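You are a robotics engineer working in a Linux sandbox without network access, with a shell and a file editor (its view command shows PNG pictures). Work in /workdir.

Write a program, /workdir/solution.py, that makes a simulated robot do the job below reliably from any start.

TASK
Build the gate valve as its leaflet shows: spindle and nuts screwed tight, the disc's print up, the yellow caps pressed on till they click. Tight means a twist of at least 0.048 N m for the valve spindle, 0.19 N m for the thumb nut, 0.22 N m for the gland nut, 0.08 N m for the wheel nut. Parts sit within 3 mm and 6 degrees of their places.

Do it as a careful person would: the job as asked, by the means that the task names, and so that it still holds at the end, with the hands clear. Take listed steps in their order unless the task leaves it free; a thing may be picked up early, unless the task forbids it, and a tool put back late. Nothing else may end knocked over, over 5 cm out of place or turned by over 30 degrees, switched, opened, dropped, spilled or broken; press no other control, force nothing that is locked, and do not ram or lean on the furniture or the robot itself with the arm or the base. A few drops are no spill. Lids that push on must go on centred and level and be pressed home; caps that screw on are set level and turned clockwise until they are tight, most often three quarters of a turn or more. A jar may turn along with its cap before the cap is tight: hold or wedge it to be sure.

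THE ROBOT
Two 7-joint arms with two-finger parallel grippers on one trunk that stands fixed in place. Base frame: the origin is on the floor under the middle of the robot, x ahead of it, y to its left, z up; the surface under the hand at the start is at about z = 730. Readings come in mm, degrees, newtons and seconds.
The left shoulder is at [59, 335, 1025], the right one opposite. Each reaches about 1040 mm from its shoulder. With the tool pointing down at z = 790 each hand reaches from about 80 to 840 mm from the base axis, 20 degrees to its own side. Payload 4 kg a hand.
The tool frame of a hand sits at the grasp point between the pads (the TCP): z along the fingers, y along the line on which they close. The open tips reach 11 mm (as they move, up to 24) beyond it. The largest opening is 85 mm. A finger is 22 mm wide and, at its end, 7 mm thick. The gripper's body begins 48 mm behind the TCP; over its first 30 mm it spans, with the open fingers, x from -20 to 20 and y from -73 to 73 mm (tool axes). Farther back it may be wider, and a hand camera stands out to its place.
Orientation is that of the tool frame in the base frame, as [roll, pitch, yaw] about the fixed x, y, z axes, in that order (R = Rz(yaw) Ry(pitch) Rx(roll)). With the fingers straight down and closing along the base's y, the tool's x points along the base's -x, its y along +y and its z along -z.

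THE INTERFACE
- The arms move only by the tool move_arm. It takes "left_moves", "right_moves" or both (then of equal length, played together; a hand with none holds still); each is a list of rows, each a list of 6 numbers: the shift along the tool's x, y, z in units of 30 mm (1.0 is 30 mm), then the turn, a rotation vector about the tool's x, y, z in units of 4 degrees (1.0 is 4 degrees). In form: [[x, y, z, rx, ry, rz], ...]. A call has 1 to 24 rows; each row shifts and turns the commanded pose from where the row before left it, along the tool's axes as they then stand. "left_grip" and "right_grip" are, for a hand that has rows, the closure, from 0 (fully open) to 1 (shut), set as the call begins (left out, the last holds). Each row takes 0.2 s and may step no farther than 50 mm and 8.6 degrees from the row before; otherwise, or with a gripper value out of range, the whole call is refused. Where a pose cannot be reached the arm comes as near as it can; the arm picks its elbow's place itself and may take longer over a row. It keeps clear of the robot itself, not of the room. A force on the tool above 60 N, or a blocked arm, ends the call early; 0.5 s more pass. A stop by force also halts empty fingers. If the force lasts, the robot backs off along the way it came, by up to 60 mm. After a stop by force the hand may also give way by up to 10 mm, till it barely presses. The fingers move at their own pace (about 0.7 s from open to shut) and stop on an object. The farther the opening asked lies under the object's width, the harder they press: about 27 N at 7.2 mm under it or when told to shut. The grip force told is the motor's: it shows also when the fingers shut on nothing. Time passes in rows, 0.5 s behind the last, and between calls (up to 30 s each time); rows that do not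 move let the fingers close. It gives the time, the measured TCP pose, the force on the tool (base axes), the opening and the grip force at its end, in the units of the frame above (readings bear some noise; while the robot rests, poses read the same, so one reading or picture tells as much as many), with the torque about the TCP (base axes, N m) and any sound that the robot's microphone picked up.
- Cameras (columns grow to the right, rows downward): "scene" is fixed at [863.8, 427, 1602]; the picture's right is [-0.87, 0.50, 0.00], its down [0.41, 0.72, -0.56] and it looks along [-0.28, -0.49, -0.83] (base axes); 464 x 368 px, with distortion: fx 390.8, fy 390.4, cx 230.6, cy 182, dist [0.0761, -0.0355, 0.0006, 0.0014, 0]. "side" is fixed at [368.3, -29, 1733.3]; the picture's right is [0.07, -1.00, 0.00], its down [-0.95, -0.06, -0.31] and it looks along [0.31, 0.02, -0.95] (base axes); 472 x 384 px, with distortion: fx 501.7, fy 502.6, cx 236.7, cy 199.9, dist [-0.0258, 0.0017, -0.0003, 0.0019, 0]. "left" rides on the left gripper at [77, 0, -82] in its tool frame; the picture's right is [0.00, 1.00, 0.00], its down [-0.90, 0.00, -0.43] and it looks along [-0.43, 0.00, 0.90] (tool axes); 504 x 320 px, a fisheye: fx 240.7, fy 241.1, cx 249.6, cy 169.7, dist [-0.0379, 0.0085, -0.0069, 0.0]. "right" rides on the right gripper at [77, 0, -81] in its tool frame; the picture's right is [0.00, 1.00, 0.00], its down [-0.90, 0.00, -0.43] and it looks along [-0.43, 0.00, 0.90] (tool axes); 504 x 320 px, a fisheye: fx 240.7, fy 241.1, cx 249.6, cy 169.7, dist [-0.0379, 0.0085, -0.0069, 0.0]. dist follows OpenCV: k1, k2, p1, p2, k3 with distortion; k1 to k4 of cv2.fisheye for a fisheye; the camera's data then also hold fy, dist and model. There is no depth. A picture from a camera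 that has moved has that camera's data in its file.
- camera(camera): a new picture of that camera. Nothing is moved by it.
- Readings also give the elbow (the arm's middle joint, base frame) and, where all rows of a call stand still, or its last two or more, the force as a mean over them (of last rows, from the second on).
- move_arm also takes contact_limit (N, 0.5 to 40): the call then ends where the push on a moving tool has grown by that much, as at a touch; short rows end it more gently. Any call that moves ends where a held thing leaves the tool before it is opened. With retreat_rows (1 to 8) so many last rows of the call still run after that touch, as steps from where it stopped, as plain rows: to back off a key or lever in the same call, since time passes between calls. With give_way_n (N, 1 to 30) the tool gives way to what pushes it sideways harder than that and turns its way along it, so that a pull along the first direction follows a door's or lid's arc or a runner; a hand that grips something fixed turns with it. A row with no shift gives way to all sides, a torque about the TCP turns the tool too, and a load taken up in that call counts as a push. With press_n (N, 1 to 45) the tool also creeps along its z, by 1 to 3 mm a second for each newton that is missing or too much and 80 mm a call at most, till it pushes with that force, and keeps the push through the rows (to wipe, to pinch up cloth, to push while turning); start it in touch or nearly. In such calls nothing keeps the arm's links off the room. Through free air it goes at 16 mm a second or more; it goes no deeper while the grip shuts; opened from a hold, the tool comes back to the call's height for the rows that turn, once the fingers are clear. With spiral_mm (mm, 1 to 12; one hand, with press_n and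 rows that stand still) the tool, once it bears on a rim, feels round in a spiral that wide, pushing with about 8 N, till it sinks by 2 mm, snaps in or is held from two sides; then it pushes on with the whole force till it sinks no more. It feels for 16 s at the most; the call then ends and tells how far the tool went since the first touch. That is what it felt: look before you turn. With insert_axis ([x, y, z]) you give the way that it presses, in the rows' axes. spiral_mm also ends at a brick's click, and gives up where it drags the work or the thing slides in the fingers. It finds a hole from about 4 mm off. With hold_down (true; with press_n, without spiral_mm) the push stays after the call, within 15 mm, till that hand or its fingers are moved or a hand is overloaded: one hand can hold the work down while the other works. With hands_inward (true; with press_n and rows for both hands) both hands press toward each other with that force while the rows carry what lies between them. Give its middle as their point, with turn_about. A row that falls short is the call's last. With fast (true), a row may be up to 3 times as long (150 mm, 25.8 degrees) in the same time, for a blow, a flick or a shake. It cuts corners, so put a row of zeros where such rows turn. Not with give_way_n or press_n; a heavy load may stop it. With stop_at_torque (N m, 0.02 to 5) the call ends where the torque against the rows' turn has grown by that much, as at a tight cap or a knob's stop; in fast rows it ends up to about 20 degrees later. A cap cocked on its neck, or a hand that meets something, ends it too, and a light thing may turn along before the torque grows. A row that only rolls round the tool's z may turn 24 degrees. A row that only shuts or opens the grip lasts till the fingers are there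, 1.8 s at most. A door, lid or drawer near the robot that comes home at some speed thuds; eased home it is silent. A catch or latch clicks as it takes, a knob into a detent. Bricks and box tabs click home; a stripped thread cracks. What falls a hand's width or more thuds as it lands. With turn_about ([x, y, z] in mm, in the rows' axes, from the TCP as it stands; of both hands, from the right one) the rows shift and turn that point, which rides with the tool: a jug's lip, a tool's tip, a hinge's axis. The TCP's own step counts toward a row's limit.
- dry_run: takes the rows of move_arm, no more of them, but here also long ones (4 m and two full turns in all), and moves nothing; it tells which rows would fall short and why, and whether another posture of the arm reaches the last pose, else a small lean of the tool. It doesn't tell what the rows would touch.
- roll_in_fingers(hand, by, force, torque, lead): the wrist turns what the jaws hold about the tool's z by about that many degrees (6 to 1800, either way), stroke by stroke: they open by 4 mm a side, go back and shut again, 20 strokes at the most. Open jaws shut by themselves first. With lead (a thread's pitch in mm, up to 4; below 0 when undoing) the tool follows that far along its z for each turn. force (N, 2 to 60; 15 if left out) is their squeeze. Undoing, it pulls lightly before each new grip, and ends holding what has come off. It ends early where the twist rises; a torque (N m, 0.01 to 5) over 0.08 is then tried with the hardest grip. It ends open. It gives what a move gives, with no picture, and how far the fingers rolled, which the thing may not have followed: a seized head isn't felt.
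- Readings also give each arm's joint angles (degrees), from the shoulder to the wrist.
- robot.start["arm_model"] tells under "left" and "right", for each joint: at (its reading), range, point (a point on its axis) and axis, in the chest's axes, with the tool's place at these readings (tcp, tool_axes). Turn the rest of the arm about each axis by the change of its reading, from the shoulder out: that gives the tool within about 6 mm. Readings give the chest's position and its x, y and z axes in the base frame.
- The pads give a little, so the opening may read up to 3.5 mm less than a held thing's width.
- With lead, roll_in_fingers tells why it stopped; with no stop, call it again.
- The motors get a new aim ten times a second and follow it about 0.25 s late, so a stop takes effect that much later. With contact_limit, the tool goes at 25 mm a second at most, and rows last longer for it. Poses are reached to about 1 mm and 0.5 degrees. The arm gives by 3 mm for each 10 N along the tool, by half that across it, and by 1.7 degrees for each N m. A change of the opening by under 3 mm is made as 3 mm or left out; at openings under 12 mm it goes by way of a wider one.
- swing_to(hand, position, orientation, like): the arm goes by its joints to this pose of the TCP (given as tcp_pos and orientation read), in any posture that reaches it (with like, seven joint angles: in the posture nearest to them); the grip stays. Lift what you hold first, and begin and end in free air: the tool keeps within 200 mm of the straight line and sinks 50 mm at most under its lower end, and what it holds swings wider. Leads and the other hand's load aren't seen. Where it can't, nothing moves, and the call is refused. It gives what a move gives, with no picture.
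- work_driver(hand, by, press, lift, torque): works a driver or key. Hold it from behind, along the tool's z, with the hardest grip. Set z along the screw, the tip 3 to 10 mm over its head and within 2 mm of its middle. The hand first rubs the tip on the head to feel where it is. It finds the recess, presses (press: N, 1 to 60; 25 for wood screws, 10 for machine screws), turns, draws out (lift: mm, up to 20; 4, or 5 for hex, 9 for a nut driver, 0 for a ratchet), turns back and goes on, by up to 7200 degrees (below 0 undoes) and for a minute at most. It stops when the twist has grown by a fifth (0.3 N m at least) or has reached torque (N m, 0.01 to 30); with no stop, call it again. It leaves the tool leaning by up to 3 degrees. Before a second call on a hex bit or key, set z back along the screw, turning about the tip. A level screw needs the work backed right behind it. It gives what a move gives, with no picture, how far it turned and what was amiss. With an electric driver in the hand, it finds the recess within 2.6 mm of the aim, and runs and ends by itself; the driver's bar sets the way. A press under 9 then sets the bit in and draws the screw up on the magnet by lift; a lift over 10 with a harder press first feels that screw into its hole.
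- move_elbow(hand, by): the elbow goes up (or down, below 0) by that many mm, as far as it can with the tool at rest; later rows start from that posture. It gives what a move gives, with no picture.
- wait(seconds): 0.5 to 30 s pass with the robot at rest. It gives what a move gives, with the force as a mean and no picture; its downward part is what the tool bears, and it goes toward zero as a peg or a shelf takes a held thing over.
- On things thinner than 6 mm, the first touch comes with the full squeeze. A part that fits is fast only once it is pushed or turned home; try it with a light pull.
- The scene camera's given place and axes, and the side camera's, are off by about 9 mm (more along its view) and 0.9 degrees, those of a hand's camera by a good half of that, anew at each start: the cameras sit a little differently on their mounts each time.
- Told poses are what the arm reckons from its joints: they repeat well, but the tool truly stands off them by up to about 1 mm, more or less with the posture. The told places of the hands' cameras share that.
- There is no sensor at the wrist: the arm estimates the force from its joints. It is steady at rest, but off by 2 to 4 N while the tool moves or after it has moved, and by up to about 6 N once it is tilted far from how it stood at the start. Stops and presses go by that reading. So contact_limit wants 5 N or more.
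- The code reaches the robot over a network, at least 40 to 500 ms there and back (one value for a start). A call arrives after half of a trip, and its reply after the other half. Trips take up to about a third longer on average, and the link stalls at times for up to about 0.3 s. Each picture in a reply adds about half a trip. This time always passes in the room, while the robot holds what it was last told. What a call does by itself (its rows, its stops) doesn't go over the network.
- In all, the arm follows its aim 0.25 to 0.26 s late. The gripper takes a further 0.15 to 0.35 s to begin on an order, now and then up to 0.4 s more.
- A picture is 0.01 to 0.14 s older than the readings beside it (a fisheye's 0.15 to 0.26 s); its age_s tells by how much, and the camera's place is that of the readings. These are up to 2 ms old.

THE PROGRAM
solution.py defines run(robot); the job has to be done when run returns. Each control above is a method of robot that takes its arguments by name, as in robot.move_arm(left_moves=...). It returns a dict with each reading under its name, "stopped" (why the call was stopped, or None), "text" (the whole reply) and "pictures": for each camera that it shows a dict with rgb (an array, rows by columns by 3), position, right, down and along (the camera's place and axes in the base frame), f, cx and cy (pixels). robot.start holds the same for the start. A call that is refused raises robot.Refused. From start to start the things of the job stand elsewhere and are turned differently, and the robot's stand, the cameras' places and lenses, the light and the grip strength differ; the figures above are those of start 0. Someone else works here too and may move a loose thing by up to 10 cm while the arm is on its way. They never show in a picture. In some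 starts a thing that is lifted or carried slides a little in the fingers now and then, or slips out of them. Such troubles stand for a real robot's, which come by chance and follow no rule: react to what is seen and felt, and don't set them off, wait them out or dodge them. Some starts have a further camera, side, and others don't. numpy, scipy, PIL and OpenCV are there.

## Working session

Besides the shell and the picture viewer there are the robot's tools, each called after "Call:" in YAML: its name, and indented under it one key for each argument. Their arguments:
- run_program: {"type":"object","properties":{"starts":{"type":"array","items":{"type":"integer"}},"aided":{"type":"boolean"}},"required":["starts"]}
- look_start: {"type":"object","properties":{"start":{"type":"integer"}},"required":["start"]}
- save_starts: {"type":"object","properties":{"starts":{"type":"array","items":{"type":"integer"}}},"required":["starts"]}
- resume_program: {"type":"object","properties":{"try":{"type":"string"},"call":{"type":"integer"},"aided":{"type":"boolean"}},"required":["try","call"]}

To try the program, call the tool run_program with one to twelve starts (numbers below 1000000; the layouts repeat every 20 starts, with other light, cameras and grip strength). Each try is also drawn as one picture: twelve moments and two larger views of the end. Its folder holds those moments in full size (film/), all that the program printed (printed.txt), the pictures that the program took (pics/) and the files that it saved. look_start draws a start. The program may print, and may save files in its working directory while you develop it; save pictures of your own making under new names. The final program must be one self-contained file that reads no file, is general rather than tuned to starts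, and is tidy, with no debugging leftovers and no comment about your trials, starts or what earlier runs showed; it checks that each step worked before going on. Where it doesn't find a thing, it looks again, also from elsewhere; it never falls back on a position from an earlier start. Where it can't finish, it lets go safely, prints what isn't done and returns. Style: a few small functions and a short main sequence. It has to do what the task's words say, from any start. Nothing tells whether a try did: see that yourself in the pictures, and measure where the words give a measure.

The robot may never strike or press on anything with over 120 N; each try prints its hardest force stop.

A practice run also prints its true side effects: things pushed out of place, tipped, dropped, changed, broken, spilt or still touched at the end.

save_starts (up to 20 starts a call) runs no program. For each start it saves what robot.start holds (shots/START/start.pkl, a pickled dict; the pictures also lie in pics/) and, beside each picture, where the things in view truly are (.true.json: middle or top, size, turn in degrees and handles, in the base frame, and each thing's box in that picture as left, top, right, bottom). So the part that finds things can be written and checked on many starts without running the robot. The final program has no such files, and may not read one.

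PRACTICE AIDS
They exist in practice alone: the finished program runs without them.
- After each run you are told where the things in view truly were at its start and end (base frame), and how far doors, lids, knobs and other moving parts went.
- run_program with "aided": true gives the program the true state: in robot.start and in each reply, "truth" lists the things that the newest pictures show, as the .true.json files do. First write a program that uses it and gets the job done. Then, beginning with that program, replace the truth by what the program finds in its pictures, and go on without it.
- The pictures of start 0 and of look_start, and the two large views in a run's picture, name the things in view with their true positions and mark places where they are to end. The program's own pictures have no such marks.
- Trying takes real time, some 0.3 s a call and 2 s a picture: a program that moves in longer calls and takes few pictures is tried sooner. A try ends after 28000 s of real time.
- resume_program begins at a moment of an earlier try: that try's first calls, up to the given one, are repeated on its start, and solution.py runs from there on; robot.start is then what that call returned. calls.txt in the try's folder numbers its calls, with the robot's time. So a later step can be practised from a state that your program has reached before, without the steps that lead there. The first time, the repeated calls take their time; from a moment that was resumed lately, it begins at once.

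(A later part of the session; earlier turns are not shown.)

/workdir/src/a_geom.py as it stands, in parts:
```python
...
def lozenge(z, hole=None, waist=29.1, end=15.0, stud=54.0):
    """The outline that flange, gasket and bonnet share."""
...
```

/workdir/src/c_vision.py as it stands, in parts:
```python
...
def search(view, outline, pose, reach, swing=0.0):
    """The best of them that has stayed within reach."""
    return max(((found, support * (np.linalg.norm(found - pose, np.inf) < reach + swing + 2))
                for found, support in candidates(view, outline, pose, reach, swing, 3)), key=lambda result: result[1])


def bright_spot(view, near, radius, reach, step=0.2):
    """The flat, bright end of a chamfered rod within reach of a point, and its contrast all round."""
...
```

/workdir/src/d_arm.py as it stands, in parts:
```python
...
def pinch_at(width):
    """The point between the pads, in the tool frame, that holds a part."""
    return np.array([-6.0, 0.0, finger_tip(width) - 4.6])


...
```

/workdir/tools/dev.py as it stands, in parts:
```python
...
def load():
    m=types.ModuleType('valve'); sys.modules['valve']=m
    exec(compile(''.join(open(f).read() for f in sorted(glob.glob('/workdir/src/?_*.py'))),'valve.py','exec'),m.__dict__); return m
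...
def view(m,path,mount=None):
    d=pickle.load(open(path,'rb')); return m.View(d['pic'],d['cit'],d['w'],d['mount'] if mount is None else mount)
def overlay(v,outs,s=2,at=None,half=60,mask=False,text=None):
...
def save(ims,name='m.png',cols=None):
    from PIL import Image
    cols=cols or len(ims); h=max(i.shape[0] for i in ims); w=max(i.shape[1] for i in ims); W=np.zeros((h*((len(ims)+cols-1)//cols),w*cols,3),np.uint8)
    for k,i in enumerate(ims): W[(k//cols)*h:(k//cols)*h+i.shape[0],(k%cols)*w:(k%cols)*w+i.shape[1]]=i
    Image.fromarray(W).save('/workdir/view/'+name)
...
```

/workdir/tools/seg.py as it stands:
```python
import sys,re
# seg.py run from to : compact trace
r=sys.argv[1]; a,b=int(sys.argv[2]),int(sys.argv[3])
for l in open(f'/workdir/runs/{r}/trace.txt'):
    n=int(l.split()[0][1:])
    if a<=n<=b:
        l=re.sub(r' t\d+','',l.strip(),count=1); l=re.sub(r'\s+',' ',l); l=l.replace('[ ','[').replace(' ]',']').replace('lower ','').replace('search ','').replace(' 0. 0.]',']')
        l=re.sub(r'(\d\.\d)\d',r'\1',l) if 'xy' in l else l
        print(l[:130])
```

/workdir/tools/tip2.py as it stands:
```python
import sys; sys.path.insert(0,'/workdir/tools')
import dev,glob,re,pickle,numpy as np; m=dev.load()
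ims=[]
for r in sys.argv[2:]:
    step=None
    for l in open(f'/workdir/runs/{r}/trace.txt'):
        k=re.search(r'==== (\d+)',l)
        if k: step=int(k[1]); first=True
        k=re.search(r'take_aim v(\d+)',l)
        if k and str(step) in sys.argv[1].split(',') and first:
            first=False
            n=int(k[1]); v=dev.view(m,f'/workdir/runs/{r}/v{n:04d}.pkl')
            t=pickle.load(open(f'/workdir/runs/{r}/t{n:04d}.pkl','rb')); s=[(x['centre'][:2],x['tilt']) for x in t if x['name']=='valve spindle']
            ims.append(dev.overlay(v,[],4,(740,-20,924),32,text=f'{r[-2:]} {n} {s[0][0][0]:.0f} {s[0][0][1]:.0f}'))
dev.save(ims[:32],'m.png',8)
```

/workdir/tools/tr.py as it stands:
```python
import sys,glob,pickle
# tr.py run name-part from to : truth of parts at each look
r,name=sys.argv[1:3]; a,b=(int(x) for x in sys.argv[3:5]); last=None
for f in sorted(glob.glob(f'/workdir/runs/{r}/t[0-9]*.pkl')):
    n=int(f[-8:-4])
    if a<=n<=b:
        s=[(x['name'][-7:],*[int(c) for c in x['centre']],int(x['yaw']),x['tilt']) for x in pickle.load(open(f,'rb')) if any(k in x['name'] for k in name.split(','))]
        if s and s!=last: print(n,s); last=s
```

```bash
cd /workdir && cat > tools/hand.py <<'E'
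import sys; sys.path.insert(0,'/workdir/tools')
import dev,re,numpy as np; m=dev.load()
# hand.py run:n ... crops about the pinch point
ims=[]
for a in sys.argv[1:]:
    r,n=a.split(':'); v=dev.view(m,f'/workdir/runs/{r}/v{int(n):04d}.pkl')
    p=v.tcp+v.tool_axes@m.pinch_at(20)
    ims.append(dev.overlay(v,[np.array([[*p,1,0,0]])],4,p,34,text=r[-2:]+' '+n))
dev.save(ims,'m.png',min(7,len(ims)))
E
python3 tools/hand.py 037_start50:{721,852,712,843} $(for r in 49 51 47; do grep -A6 "==== 11" runs/037_start$r/trace.txt | grep -o "see_in_hand v[0-9]*" | sed "s/see_in_hand v/037_start$r:/"; done)
for r in 44 45 46 47 48 49 50 51; do echo "$r: $(grep -E 'see_in_hand' runs/037_start$r/trace.txt | sed -E 's/.*d\[ *([-0-9.]+) +([-0-9.]+) +0\. +([-0-9.]+) *\] s(.*)/\1 \2 \3 \4/' | awk '{printf "%.1f,%.1f%s(%d) ",$1,$2,($3!=0?sprintf(",w%.1f",$3):""),$4*10}')"; done
```

```text
44: 0.4,-1.4(9) -0.9,0.2,w-0.3(7) -0.2,-1.1(8) -0.1,-1.2(8) 
45: -0.2,0.0(9) -0.1,-0.7,w0.1(8) 0.1,-0.1(7) 0.1,-0.8,w-0.5(7) -1.8,-0.6(9) 0.6,-0.5(8) -0.1,-0.9(8) 1.1,-0.7(8) -0.3,-0.8(10) 0.8,-0.6(9) -0.6,-0.2(7) 0.2,-0.2(7) 0.1,-0.3(6) 0.3,-0.9(10) 1.1,-0.2(9) 0.7,-0.8(8) 0.6,-0.9(10) 1.1,-0.2(9) 
46: -0.1,-0.7(8) -0.3,0.1,w0.2(9) 0.1,-0.8(6) 0.1,-0.5,w-0.1(8) 0.2,-0.8(9) 0.6,0.0(9) 0.0,-0.5(8) 0.4,0.0(7) -0.5,-0.3(10) 0.2,-0.5(10) 0.4,-0.5(8) 0.1,-0.6(8) 0.6,-0.3(10) 0.6,0.7(9) 0.5,-1.1(8) 0.5,-0.3(9) 0.4,0.7(10) 
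47: -0.1,0.4(9) 0.0,-0.1,w0.4(8) -0.1,-0.1(7) 0.1,0.2,w0.1(7) 0.2,-0.0(9) 0.1,0.1(8) 0.1,0.1(10) -0.2,-0.1(8) 0.3,-0.0(10) -0.1,0.2(10) -0.2,1.0(7) 2.1,-3.3(6) -0.0,0.8(7) 0.1,0.2(9) 0.1,0.3(8) -0.2,0.1(8) 0.5,0.3(9) -0.1,-0.3(10) 
48: 0.0,0.2(9) 0.1,-1.0,w0.2(9) -0.1,0.2(9) 2.4,-1.2,w-2.5(5) 0.1,-0.5,w0.6(7) 0.3,-0.1(10) -0.5,0.2(10) -0.0,0.4(8) -0.7,0.7(9) 0.2,0.4(10) 0.3,1.0(10) -0.2,0.3(7) -0.5,0.1(7) -0.3,0.0(8) -0.2,0.5(10) -0.1,-0.2(8) -0.3,0.6(7) -0.2,0.4(9) -0.3,0.1(10) 
49: -0.2,-0.6(9) -0.5,0.2,w0.2(9) -0.3,-0.7(8) -0.2,-0.7,w0.2(8) 0.1,-0.4(9) 0.0,-0.2(8) -0.5,-0.5(9) 0.5,0.2(8) -0.6,-0.3(10) 0.2,-0.6(10) -0.1,-0.4(6) 0.4,-0.9(6) -1.9,3.0(6) 0.4,-0.3(9) 0.4,-0.7(8) 0.5,-0.3(6) 0.5,-0.5(8) 0.5,0.1(8) 
50: 0.1,-1.1(9) -5.5,3.2,w-3.6(3) -0.7,0.2,w-0.1(9) 0.2,-0.8(8) -0.5,-1.2,w0.2(8) -0.6,-0.1(9) -0.2,-0.5(8) -0.5,-0.1(9) 0.3,-0.5(10) -0.6,-0.4(10) 0.4,-0.3(10) -4.0,1.4(8) -0.9,-0.9(5) -0.2,-2.0(8) 0.1,-1.1(7) 0.0,-0.5(9) 0.6,0.0(8) 0.6,-0.3(8) -0.0,-0.5(9) 0.3,-0.2(8) 
51: -0.4,-0.5(9) -0.5,0.2,w-0.6(7) -0.3,-0.8(8) -2.2,1.7,w-2.2(6) 0.5,-1.0(9) 0.3,0.1(10) -0.3,-0.4(8) 0.1,0.1(9) -0.0,-0.3(8) 0.6,0.0(10) -0.3,-0.3(6) -0.6,-0.4(7) -0.1,-0.4(7) 0.0,-0.4(10) 0.5,0.3(9) 0.6,0.1(7) 0.7,-0.1(9) 0.3,0.2(10) 
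```

View /workdir/view/m.png

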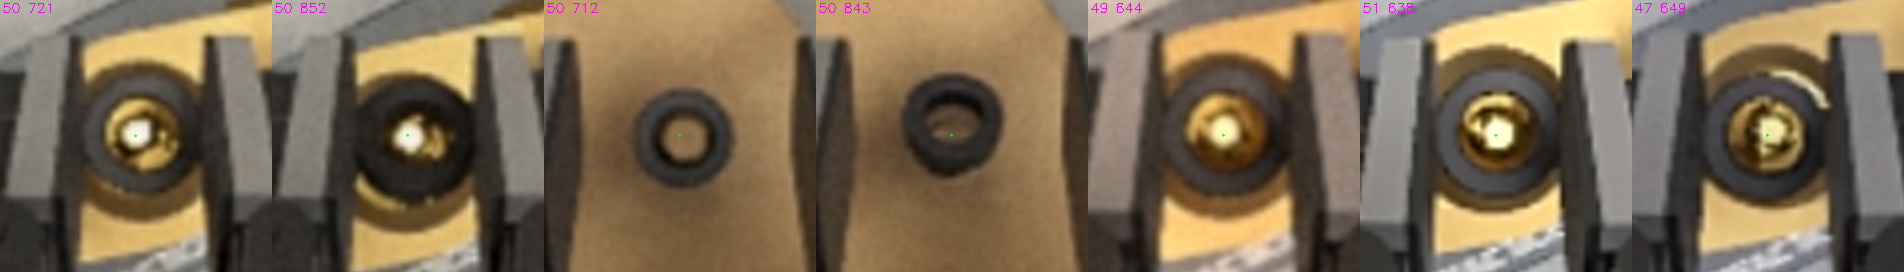

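```bash
cd /workdir && for a in "50 gasket 2" "48 bonnet 4" "51 bonnet 4"; do set -- $a; n=$(grep -A14 "==== $3 " runs/037_start$1/trace.txt | grep -o "see_in_hand v[0-9]*" | head -1 | grep -o "[0-9]*$"); echo $a $n; python3 tools/tr.py 037_start$1 "$( [ $2 = bonnet ] && echo ' bonnet' || echo gasket),spindle" $((n-10)) $n; python3 tools/seg.py 037_start$1 $((n-9)) $((n+16)) | cut -c1-90; L="$L 037_start$1:$n"; done; sed -i 's/,4,p,34,/,3,p,int(__import__("os").environ.get("H",45)),/' tools/hand.py; H=110 python3 tools/hand.py $L
```

```text
50 gasket 2 159
150 [(' gasket', 607, 238, 758, -73, 0), ('spindle', 739, -20, 865, -91, 1)]
159 [(' gasket', 739, -13, 855, -100, 0), ('spindle', 739, -20, 865, -91, 1)]
#150 approach v150 d[-0.17 0.32 0. -0.08] s1.00
#155 fetch gasket w58.1 h-73 point[-7.49 0. 16.22] later-90
#159 see_in_hand v159 d[-5.45 3.23 0. -3.64] s0.30
#162 descend z847.9 (+6.9) xy[1.1 0.3] F[-1. -1. 6.7]
#165 ease_in z847.9 (+4.5) xy[0.7 -0.6] F[0.3 -0.7 3.3]
#168 ease_in z847.9 (+4.5) xy[0.5 -0.4] F[-0.9 -1.2 3.6]
#171 ease_in z847.8 (+4.4) xy[0.4 -0.4] F[-0.9 -1.6 4.9]
#174 ease_in z847.7 (+4.3) xy[0.5 -0.7] F[-1. -0.9 5.2]
48 bonnet 4 238
229 [(' bonnet', 567, 19, 762, -92, 0), ('spindle', 743, -20, 865, -90, 2)]
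238 [(' bonnet', 740, -21, 964, -91, 2), ('spindle', 743, -20, 865, -90, 2)]
#229 approach v229 d[-0.09 -0.19 0. 0.4] s0.87
#234 fetch bonnet w25.6 h-29 point[-41.32 -0. 65.41] later-27
#238 see_in_hand v238 d[2.41 -1.17 0. -2.55] s0.57
#241 descend z918.6 (-0.4) xy[-0.1 -0.8] F[-3.9 -1.2 -2.]
#242 descend z900.1 (-0.4) xy[-0.4 0.0] F[-2.3 -0.1 -3.8]
#244 descend z897.2 (+4.7) xy[1.0 -0.4] F[-1.8 -0.9 3.8]
#248 ease_in z896.6 (+3.9) xy[0.2 -0.3] F[-2.9 0.5 3.7]
#251 ease_in z896.5 (+3.8) xy[0.3 0.9] F[-2.2 0.3 3.2]
51 bonnet 4 244
235 [(' bonnet', 620, 39, 762, -84, 0), ('spindle', 738, -20, 865, -91, 1)]
244 [(' bonnet', 739, -19, 961, -94, 1), ('spindle', 738, -20, 865, -91, 1)]
#235 approach v235 d[-0.28 -0.14 0. 0.67] s0.92
#240 fetch bonnet w25.7 h-21 point[-41.72 0. 65.48] later-27
#244 see_in_hand v244 d[-2.16 1.7 0. -2.24] s0.69
#247 descend z919.2 (+0.2) xy[0.4 -0.2] F[-0.2 -2.7 -6.4]
#248 descend z900.3 (-0.2) xy[0.2 0.4] F[0.8 -2.8 -5.7]
#250 descend z892.7 (+0.2) xy[0.0 -0.6] F[0.1 -3.8 -6.3]
#251 descend z849.2 (+0.2) xy[0.1 -0.5] F[0.2 -1.1 -5.9]
#253 descend z840.3 (-0.7) xy[-0.3 -0.1] F[-1.6 -1. -5.4]
#254 descend z814.9 (+6.4) xy[0.9 -0.9] F[-2.6 -0.5 0.7]
#257 check_seat v257 d[-0.03 0.05 0. 0.47] s0.98
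#257 ==== 5 washer 1
```

View /workdir/view/m.png

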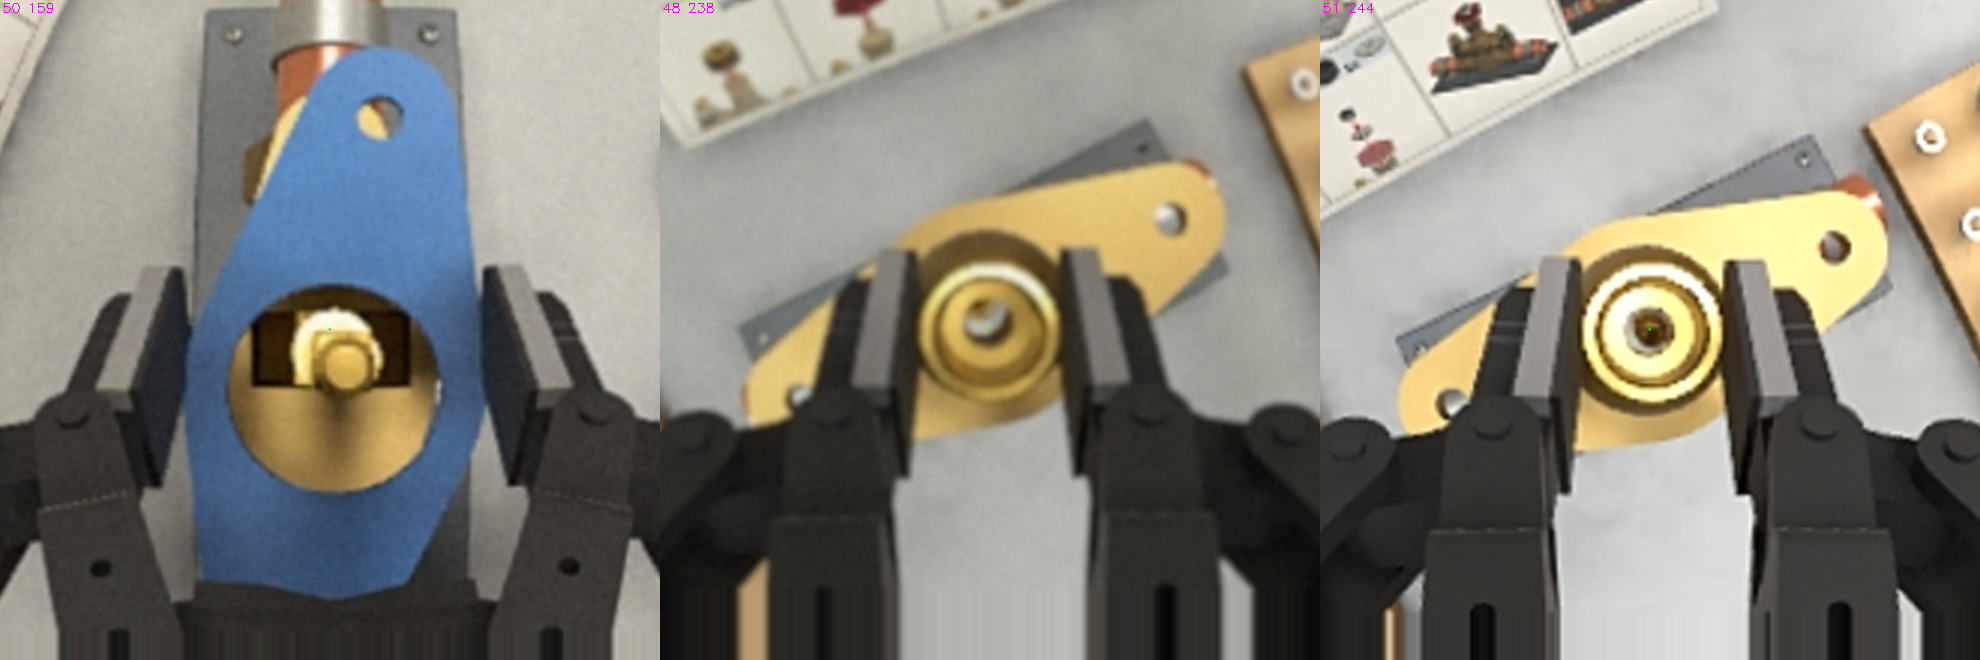

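```bash
cd /workdir && python3 - <<'E'
import os,re
for r in ('49','51'):
    d=f'runs/037_start{r}'; ts={int(m[2]):int(m[1]) for l in open(d+'/trace.txt') if (m:=re.search(r' t(\d+) ==== (\d+)',l))}
    t=[os.path.getmtime(f'{d}/ck{k:02d}.pkl') for k in range(19)]
    print(r,[(k,ts[k+1]-ts[k],round(t[k+1]-t[k])) for k in range(18)], 'last', round(os.path.getmtime(d+'/log.txt')-t[-1]))
E
python3 tools/seg.py 037_start47 428 440 | cut -c1-100; sed -n '435,437p' runs/037_start47/log.txt | cut -d' ' -f1-26,36- | cut -c1-200
for r in 45 46 47 48 49 50 51; do echo "$r touch: $(grep -E ' touch [-+]' runs/037_start$r/trace.txt | cut -d' ' -f4-5 | tr '\n' ' ')"; echo "   seat: $(grep check_seat runs/037_start$r/trace.txt | grep -o 's[01]\.[0-9]*' | tr -d s| tr '\n' ' ')"; echo "   probes: $(awk '/====/{k=$4} /ease_in/{c[k]++} END{for(i in c) printf "%s:%d ",i,c[i]}' runs/037_start$r/trace.txt)  heard: $(grep -o 'heard: [a-z ,]*' runs/037_start$r/log.txt | sort | uniq -c | tr -s ' \n' ' ')"; done; sed -n '155,158p' runs/037_start50/log.txt | cut -d' ' -f1-26 | cut -c1-150
```

```text
49 [(0, 41, 58), (1, 229, 296), (2, 46, 65), (3, 72, 106), (4, 82, 111), (5, 44, 64), (6, 35, 50), (7, 395, 760), (8, 367, 680), (9, 51, 69), (10, 48, 72), (11, 50, 85), (12, 39, 80), (13, 89, 243), (14, 43, 70), (15, 272, 1031), (16, 49, 72), (17, 31, 57)] last 1097
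51 [(0, 45, 61), (1, 245, 315), (2, 49, 69), (3, 75, 113), (4, 75, 111), (5, 47, 73), (6, 37, 60), (7, 410, 829), (8, 382, 745), (9, 57, 87), (10, 53, 83), (11, 52, 96), (12, 42, 85), (13, 44, 71), (14, 48, 89), (15, 282, 973), (16, 51, 72), (17, 34, 63)] last 1183
#429 bright_spot v429 d[0. -0.4] c51
#434 approach v434 d[-0.1 0.07] s0.88
#437 PRINT the fingers did not get down to the thumb nut 2; trying again
435 t1128.7 move_arm right 1 {} p 717.2 -345.1 803.3 o 179.8 -37.8 -4.7 F 1.8 1.1 3.4 T -0.07 0.44 -0.03 w 37.7 g 0.0
436 t1130.7 move_arm right 6 {'contact_limit': 12} p 718.8 -345.2 786.4 o -179.7 -38.5 -5.3 F -0.3 1.1 8.9 T 0.07 0.27 0.02 w 38.1 g
437 t1132.2 move_arm right 3 {'contact_limit': 9} p 719.2 -344.5 786.1 o -179.4 -38.8 -5.2 F -3.5 1.2 15.1 T 0.28 0.26 0.16 w 38.1 g
45 touch: -0.6  -1.0  -0.2  -0.0  +0.0  -0.2  +0.1  -0.4  -0.8  -0.5  
   seat: 0.93 0.85 0.73 0.98 0.76 0.88 1.00 1.00 0.73 0.52 0.98 
   probes: 1:16 16:25 17:9   heard:  2 heard: snap 
46 touch: +0.0  -0.4  -0.4  -0.2  -0.1  +0.1  +0.1  -1.3  -0.7  
   seat: 0.87 0.65 0.58 0.84 0.88 0.74 1.00 1.00 0.76 0.87 0.96 
   probes: 16:17   heard:  2 heard: snap 1 heard: thud stopped in row 
47 touch: -1.8  -1.5  -0.4  +0.1  +0.2  -1.1  -1.0  -1.1  -0.9  -0.6  
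   seat: 0.87 0.91 0.71 0.97 0.81 0.81 1.00 1.00 0.69 0.85 0.95 
   probes: 12:6 13:3   heard:  2 heard: snap 
48 touch: +0.4  +0.1  +0.0  +0.1  +0.5  +0.9  +4.9  +0.8  -0.9  -0.1  
   seat: 0.91 0.79 0.71 0.86 0.74 0.69 1.00 1.00 0.71 0.79 0.96 
   probes: 3:1 4:16   heard:  2 heard: snap 
49 touch: -0.2  -0.5  -0.2  -0.1  +0.4  +0.0  +0.1  +3.7  -0.9  -0.3  
   seat: 0.87 0.87 0.96 0.98 0.86 0.81 1.00 1.00 0.51 0.77 0.93 
   probes: 3:2 13:11   heard:  2 heard: snap 
50 touch: -0.9  -0.7  -1.8  -1.5  -1.1  -0.4  -0.2  -2.5  -1.9  
   seat: 0.98 0.88 0.98 0.99 0.86 0.74 1.00 1.00 0.61 0.85 0.89 
   probes: 2:16 5:3 11:43 17:4   heard:  2 heard: snap 1 heard: thud 1 heard: thud stopped in row 
51 touch: -0.1  +0.0  -0.1  +0.3  +0.3  +0.2  +0.2  +0.1  -0.7  -0.3  
   seat: 0.89 0.92 0.88 0.98 0.81 0.95 1.00 1.00 0.76 0.80 0.88 
   probes: 3:3   heard:  2 heard: snap 
155 t413.3 move_arm left 4 {} p 605.0 241.8 788.9 o -179.9 -38.0 -73.3 F -0.2 -1.7 -3.2 T 0.00 -0.08 0.02 w 58.1 g 24.6
156 t416.9 move_arm left 12 {} p 739.6 -16.9 1002.4 o 179.8 -38.0 -89.6 F -0.8 -0.9 -1.2 T 0.07 -0.11 0.29 w 57.3 g 22.9
157 t421.3 swing_to left 0 {} p 740.0 -16.8 1002.4 o 179.9 -38.0 -89.7 F -0.2 -2.1 -2.0 T 0.30 -0.13 0.06 w 57.3 g 22.5
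158 t423.0 move_arm left 4 {} p 739.2 -16.8 870.8 o 179.9 -37.9 -89.7 F -0.2 -1.6 -1.6 T 0.23 -0.08 0.22 w 56.9 g 21.9
```

```bash
cd /workdir && cat > tools/tip3.py <<'E'
import sys; sys.path.insert(0,'/workdir/tools')
import dev,glob,re,pickle,numpy as np; m=dev.load()
out=[]
for r in sorted(glob.glob('/workdir/runs/03[457]_*')):
    step=None
    for l in open(f'{r}/trace.txt'):
        k=re.search(r'==== (\d+)',l)
        if k: step=int(k[1])
        k=re.search(r'take_aim v(\d+)',l)
        if k and step in (3,4):
            n=int(k[1]); v=dev.view(m,f'{r}/v{n:04d}.pkl')
            if v.tcp[2]<930 and 0: continue
            t=pickle.load(open(f'{r}/t{n:04d}.pkl','rb')); s=[x['centre'][:2] for x in t if x['name']=='valve spindle'][0]
            true=(np.array(s)-[740,-20])*172/113
            p,c=m.bright_spot(v,np.array([740,-20,924.]),1.9,13)
            e=p[:2]-[740,-20]-true
            if v.tcp[2]>930: out.append(f"{r[-2:]}/{step} t{true[0]:+.0f} e{e[0]:+.1f},{e[1]:+.1f} c{c:.0f}"+(' !!' if np.hypot(*e)>3 else ''))
for i in range(0,len(out),4): print(' | '.join(out[i:i+4]))
print('in hand')
for r in sorted(glob.glob('/workdir/runs/037_*')):
    step=None; o=''
    for l in open(f'{r}/trace.txt'):
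        k=re.search(r'==== (\d+)',l)
        if k: step=int(k[1])
        k=re.search(r'fetch .* point\[(.*)\] later(.*)',l)
        if k: pt=np.array(k[1].split(),float); later=float(k[2])
        k=re.search(r'see_in_hand v(\d+)',l)
        if k and step in (2,4):
            n=int(k[1]); v=dev.view(m,f'{r}/v{n:04d}.pkl'); t=pickle.load(open(f'{r}/t{n:04d}.pkl','rb'))
            x=[x for x in t if x['name']==('valve bonnet' if step==4 else 'bonnet gasket')][0]
            e=np.r_[v.tcp+v.tool_axes@pt,0]; ol=m.lozenge(8,4.4) if step==4 else m.GASKET
            p,s=m.search(v,ol,e,10,12); p,s=m.fit([v],ol,p,'xyzw',(5,3,2,1.5))
            o+=f" [{step}] {(p-e).round(1)} s{s:.2f} true z{x['centre'][2]-(32.5 if step==4 else 1.5)-e[2]:+.1f} w{(x['yaw']+180)%180-90:.0f};"
    print(r[-2:],re.sub(r'\s+',' ',o))
E
python3 tools/tip3.py; python3 tools/seg.py 037_start47 440 456 | cut -c1-100;  python3 tools/tr.py 037_start47 'gland nut,stud cap,thumb' 430 450
```

```text
21/4 t-8 e-1.4,+0.1 c72 | 21/4 t+3 e-0.8,-1.0 c84 | 21/4 t+3 e-0.8,-0.4 c76 | 22/4 t-8 e+4.8,-9.0 c37 !!
22/4 t-8 e-1.2,-1.6 c69 | 23/4 t-8 e+8.0,-9.7 c41 !! | 23/4 t-6 e-1.7,-0.1 c59 | 23/4 t-2 e-1.3,-0.7 c51
23/4 t+0 e-0.6,-0.8 c67 | 24/4 t-5 e-2.4,+0.3 c52 | 24/4 t-8 e-2.0,-0.1 c35 | 24/4 t-6 e-1.9,+0.1 c56
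24/4 t+5 e-0.4,-0.8 c61 | 25/4 t-8 e-2.2,+7.8 c58 !! | 25/4 t-8 e-2.0,+7.4 c47 !! | 25/4 t+3 e-10.2,+4.1 c36 !!
26/3 t+0 e+0.4,+0.3 c71 | 26/4 t+2 e+1.1,+0.3 c58 | 27/3 t-2 e+0.1,+1.1 c76 | 27/4 t-3 e+0.2,+1.7 c79
27/4 t-5 e-0.8,+0.2 c89 | 27/4 t-5 e-0.6,+0.4 c91 | 27/4 t-5 e-0.6,+1.0 c80 | 29/3 t+0 e-1.8,+1.5 c68
29/4 t-2 e-0.9,+2.2 c62 | 30/3 t+0 e+1.0,-0.3 c61 | 30/4 t+2 e+0.1,-0.4 c61 | 30/4 t+0 e+0.6,-1.2 c58
43/3 t+0 e-0.8,-1.0 c61 | 43/4 t-3 e+0.0,-1.0 c62 | 43/4 t-5 e-0.2,-1.0 c57 | 43/4 t-5 e-0.6,+0.3 c69
43/4 t-5 e+0.2,+0.3 c67 | 44/3 t-5 e-2.6,+0.0 c90 | 44/3 t-8 e-3.0,+0.0 c60 | 44/3 t-8 e-2.2,+1.5 c57
44/3 t-5 e-3.0,+1.5 c75 !! | 45/3 t+0 e-1.0,+1.2 c60 | 46/3 t-2 e-0.7,+0.5 c65 | 47/3 t+2 e-1.5,-1.2 c72
48/3 t+2 e+0.7,+0.1 c52 | 49/3 t-2 e-1.3,+0.8 c63 | 50/3 t-2 e-1.3,-0.2 c53 | 51/3 t-2 e-2.7,+0.4 c67
in hand
44  [2] [-1. -0.1 -0.6 -0.3] s0.82 true z+0.2 w0;
45  [2] [-0.1 -0.7 0.3 -0. ] s0.85 true z+0.5 w0; [4] [ 0.9 -0.6 1.2 -1.4] s0.98 true z-0.5 w-1;
46  [2] [-0.3 0.2 0.2 0.1] s0.91 true z+0.2 w0; [4] [ 0.6 -0.2 1.8 -0.7] s0.98 true z-0.9 w-1;
47  [2] [ 0.4 -0.8 -1.8 0. ] s0.87 true z+0.9 w0; [4] [ 0.7 0.4 0.7 -0.5] s0.93 true z-0.3 w0;
48  [2] [ 0.1 -0.9 -0.3 -0.1] s0.84 true z-0.2 w0; [4] [ 1.4 0.3 3.2 -1.2] s1.00 true z-0.6 w-1; [4] [ 1.1 0.1 2.5 -0.7] s0.98 true z-0.4 w-1;
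49  [2] [-0.5 0.2 -0.2 0.1] s0.96 true z-0.3 w0; [4] [ 0.1 -0.3 2. -0.2] s0.88 true z+0.1 w0;
50  [2] [-1. 8.6 0.2 -9.9] s0.90 true z-0.0 w-10; [2] [-0.7 0.1 -0.3 -0.1] s0.95 true z+0.9 w0; [4] [ 0.3 -0.7 1.8 -0.7] s0.88 true z+0.4 w0;
51  [2] [-0.4 -0.3 -0.8 -0.7] s0.90 true z-0.0 w0; [4] [-0.6 0.9 -1.8 -4.2] s0.86 true z-2.9 w-4;
#443 bright_spot v443 d[-0.2 -0.2] c52
#448 approach v448 d[6.71 -7.66] s0.08
#452 find thumb nut 2 [732.48 -313.76 748. 0.]
434 [('umb nut', 724, -346, 755, -125, 0), ('tud cap', 694, -390, 755, -125, 0), ('umb nut', 740, 34, 829, 161, 0)]
443 [('umb nut', 733, -313, 755, -131, 0), ('tud cap', 694, -390, 755, -125, 0), ('umb nut', 740, 34, 829, 161, 0)]
```

```bash
cd /workdir && sed -i 's/and first:/and (first or r.startswith("034")):/; s/,4,(740,-20,924),32,/,4,(740,-20,924),34,/; s/ims\[:32\],.m.png.,8/ims[:14],"m.png",7/' tools/tip2.py && python3 tools/tip2.py 4 034_start{22,23,24,25} 035_start{26,27}
```

```text
(no output)
```

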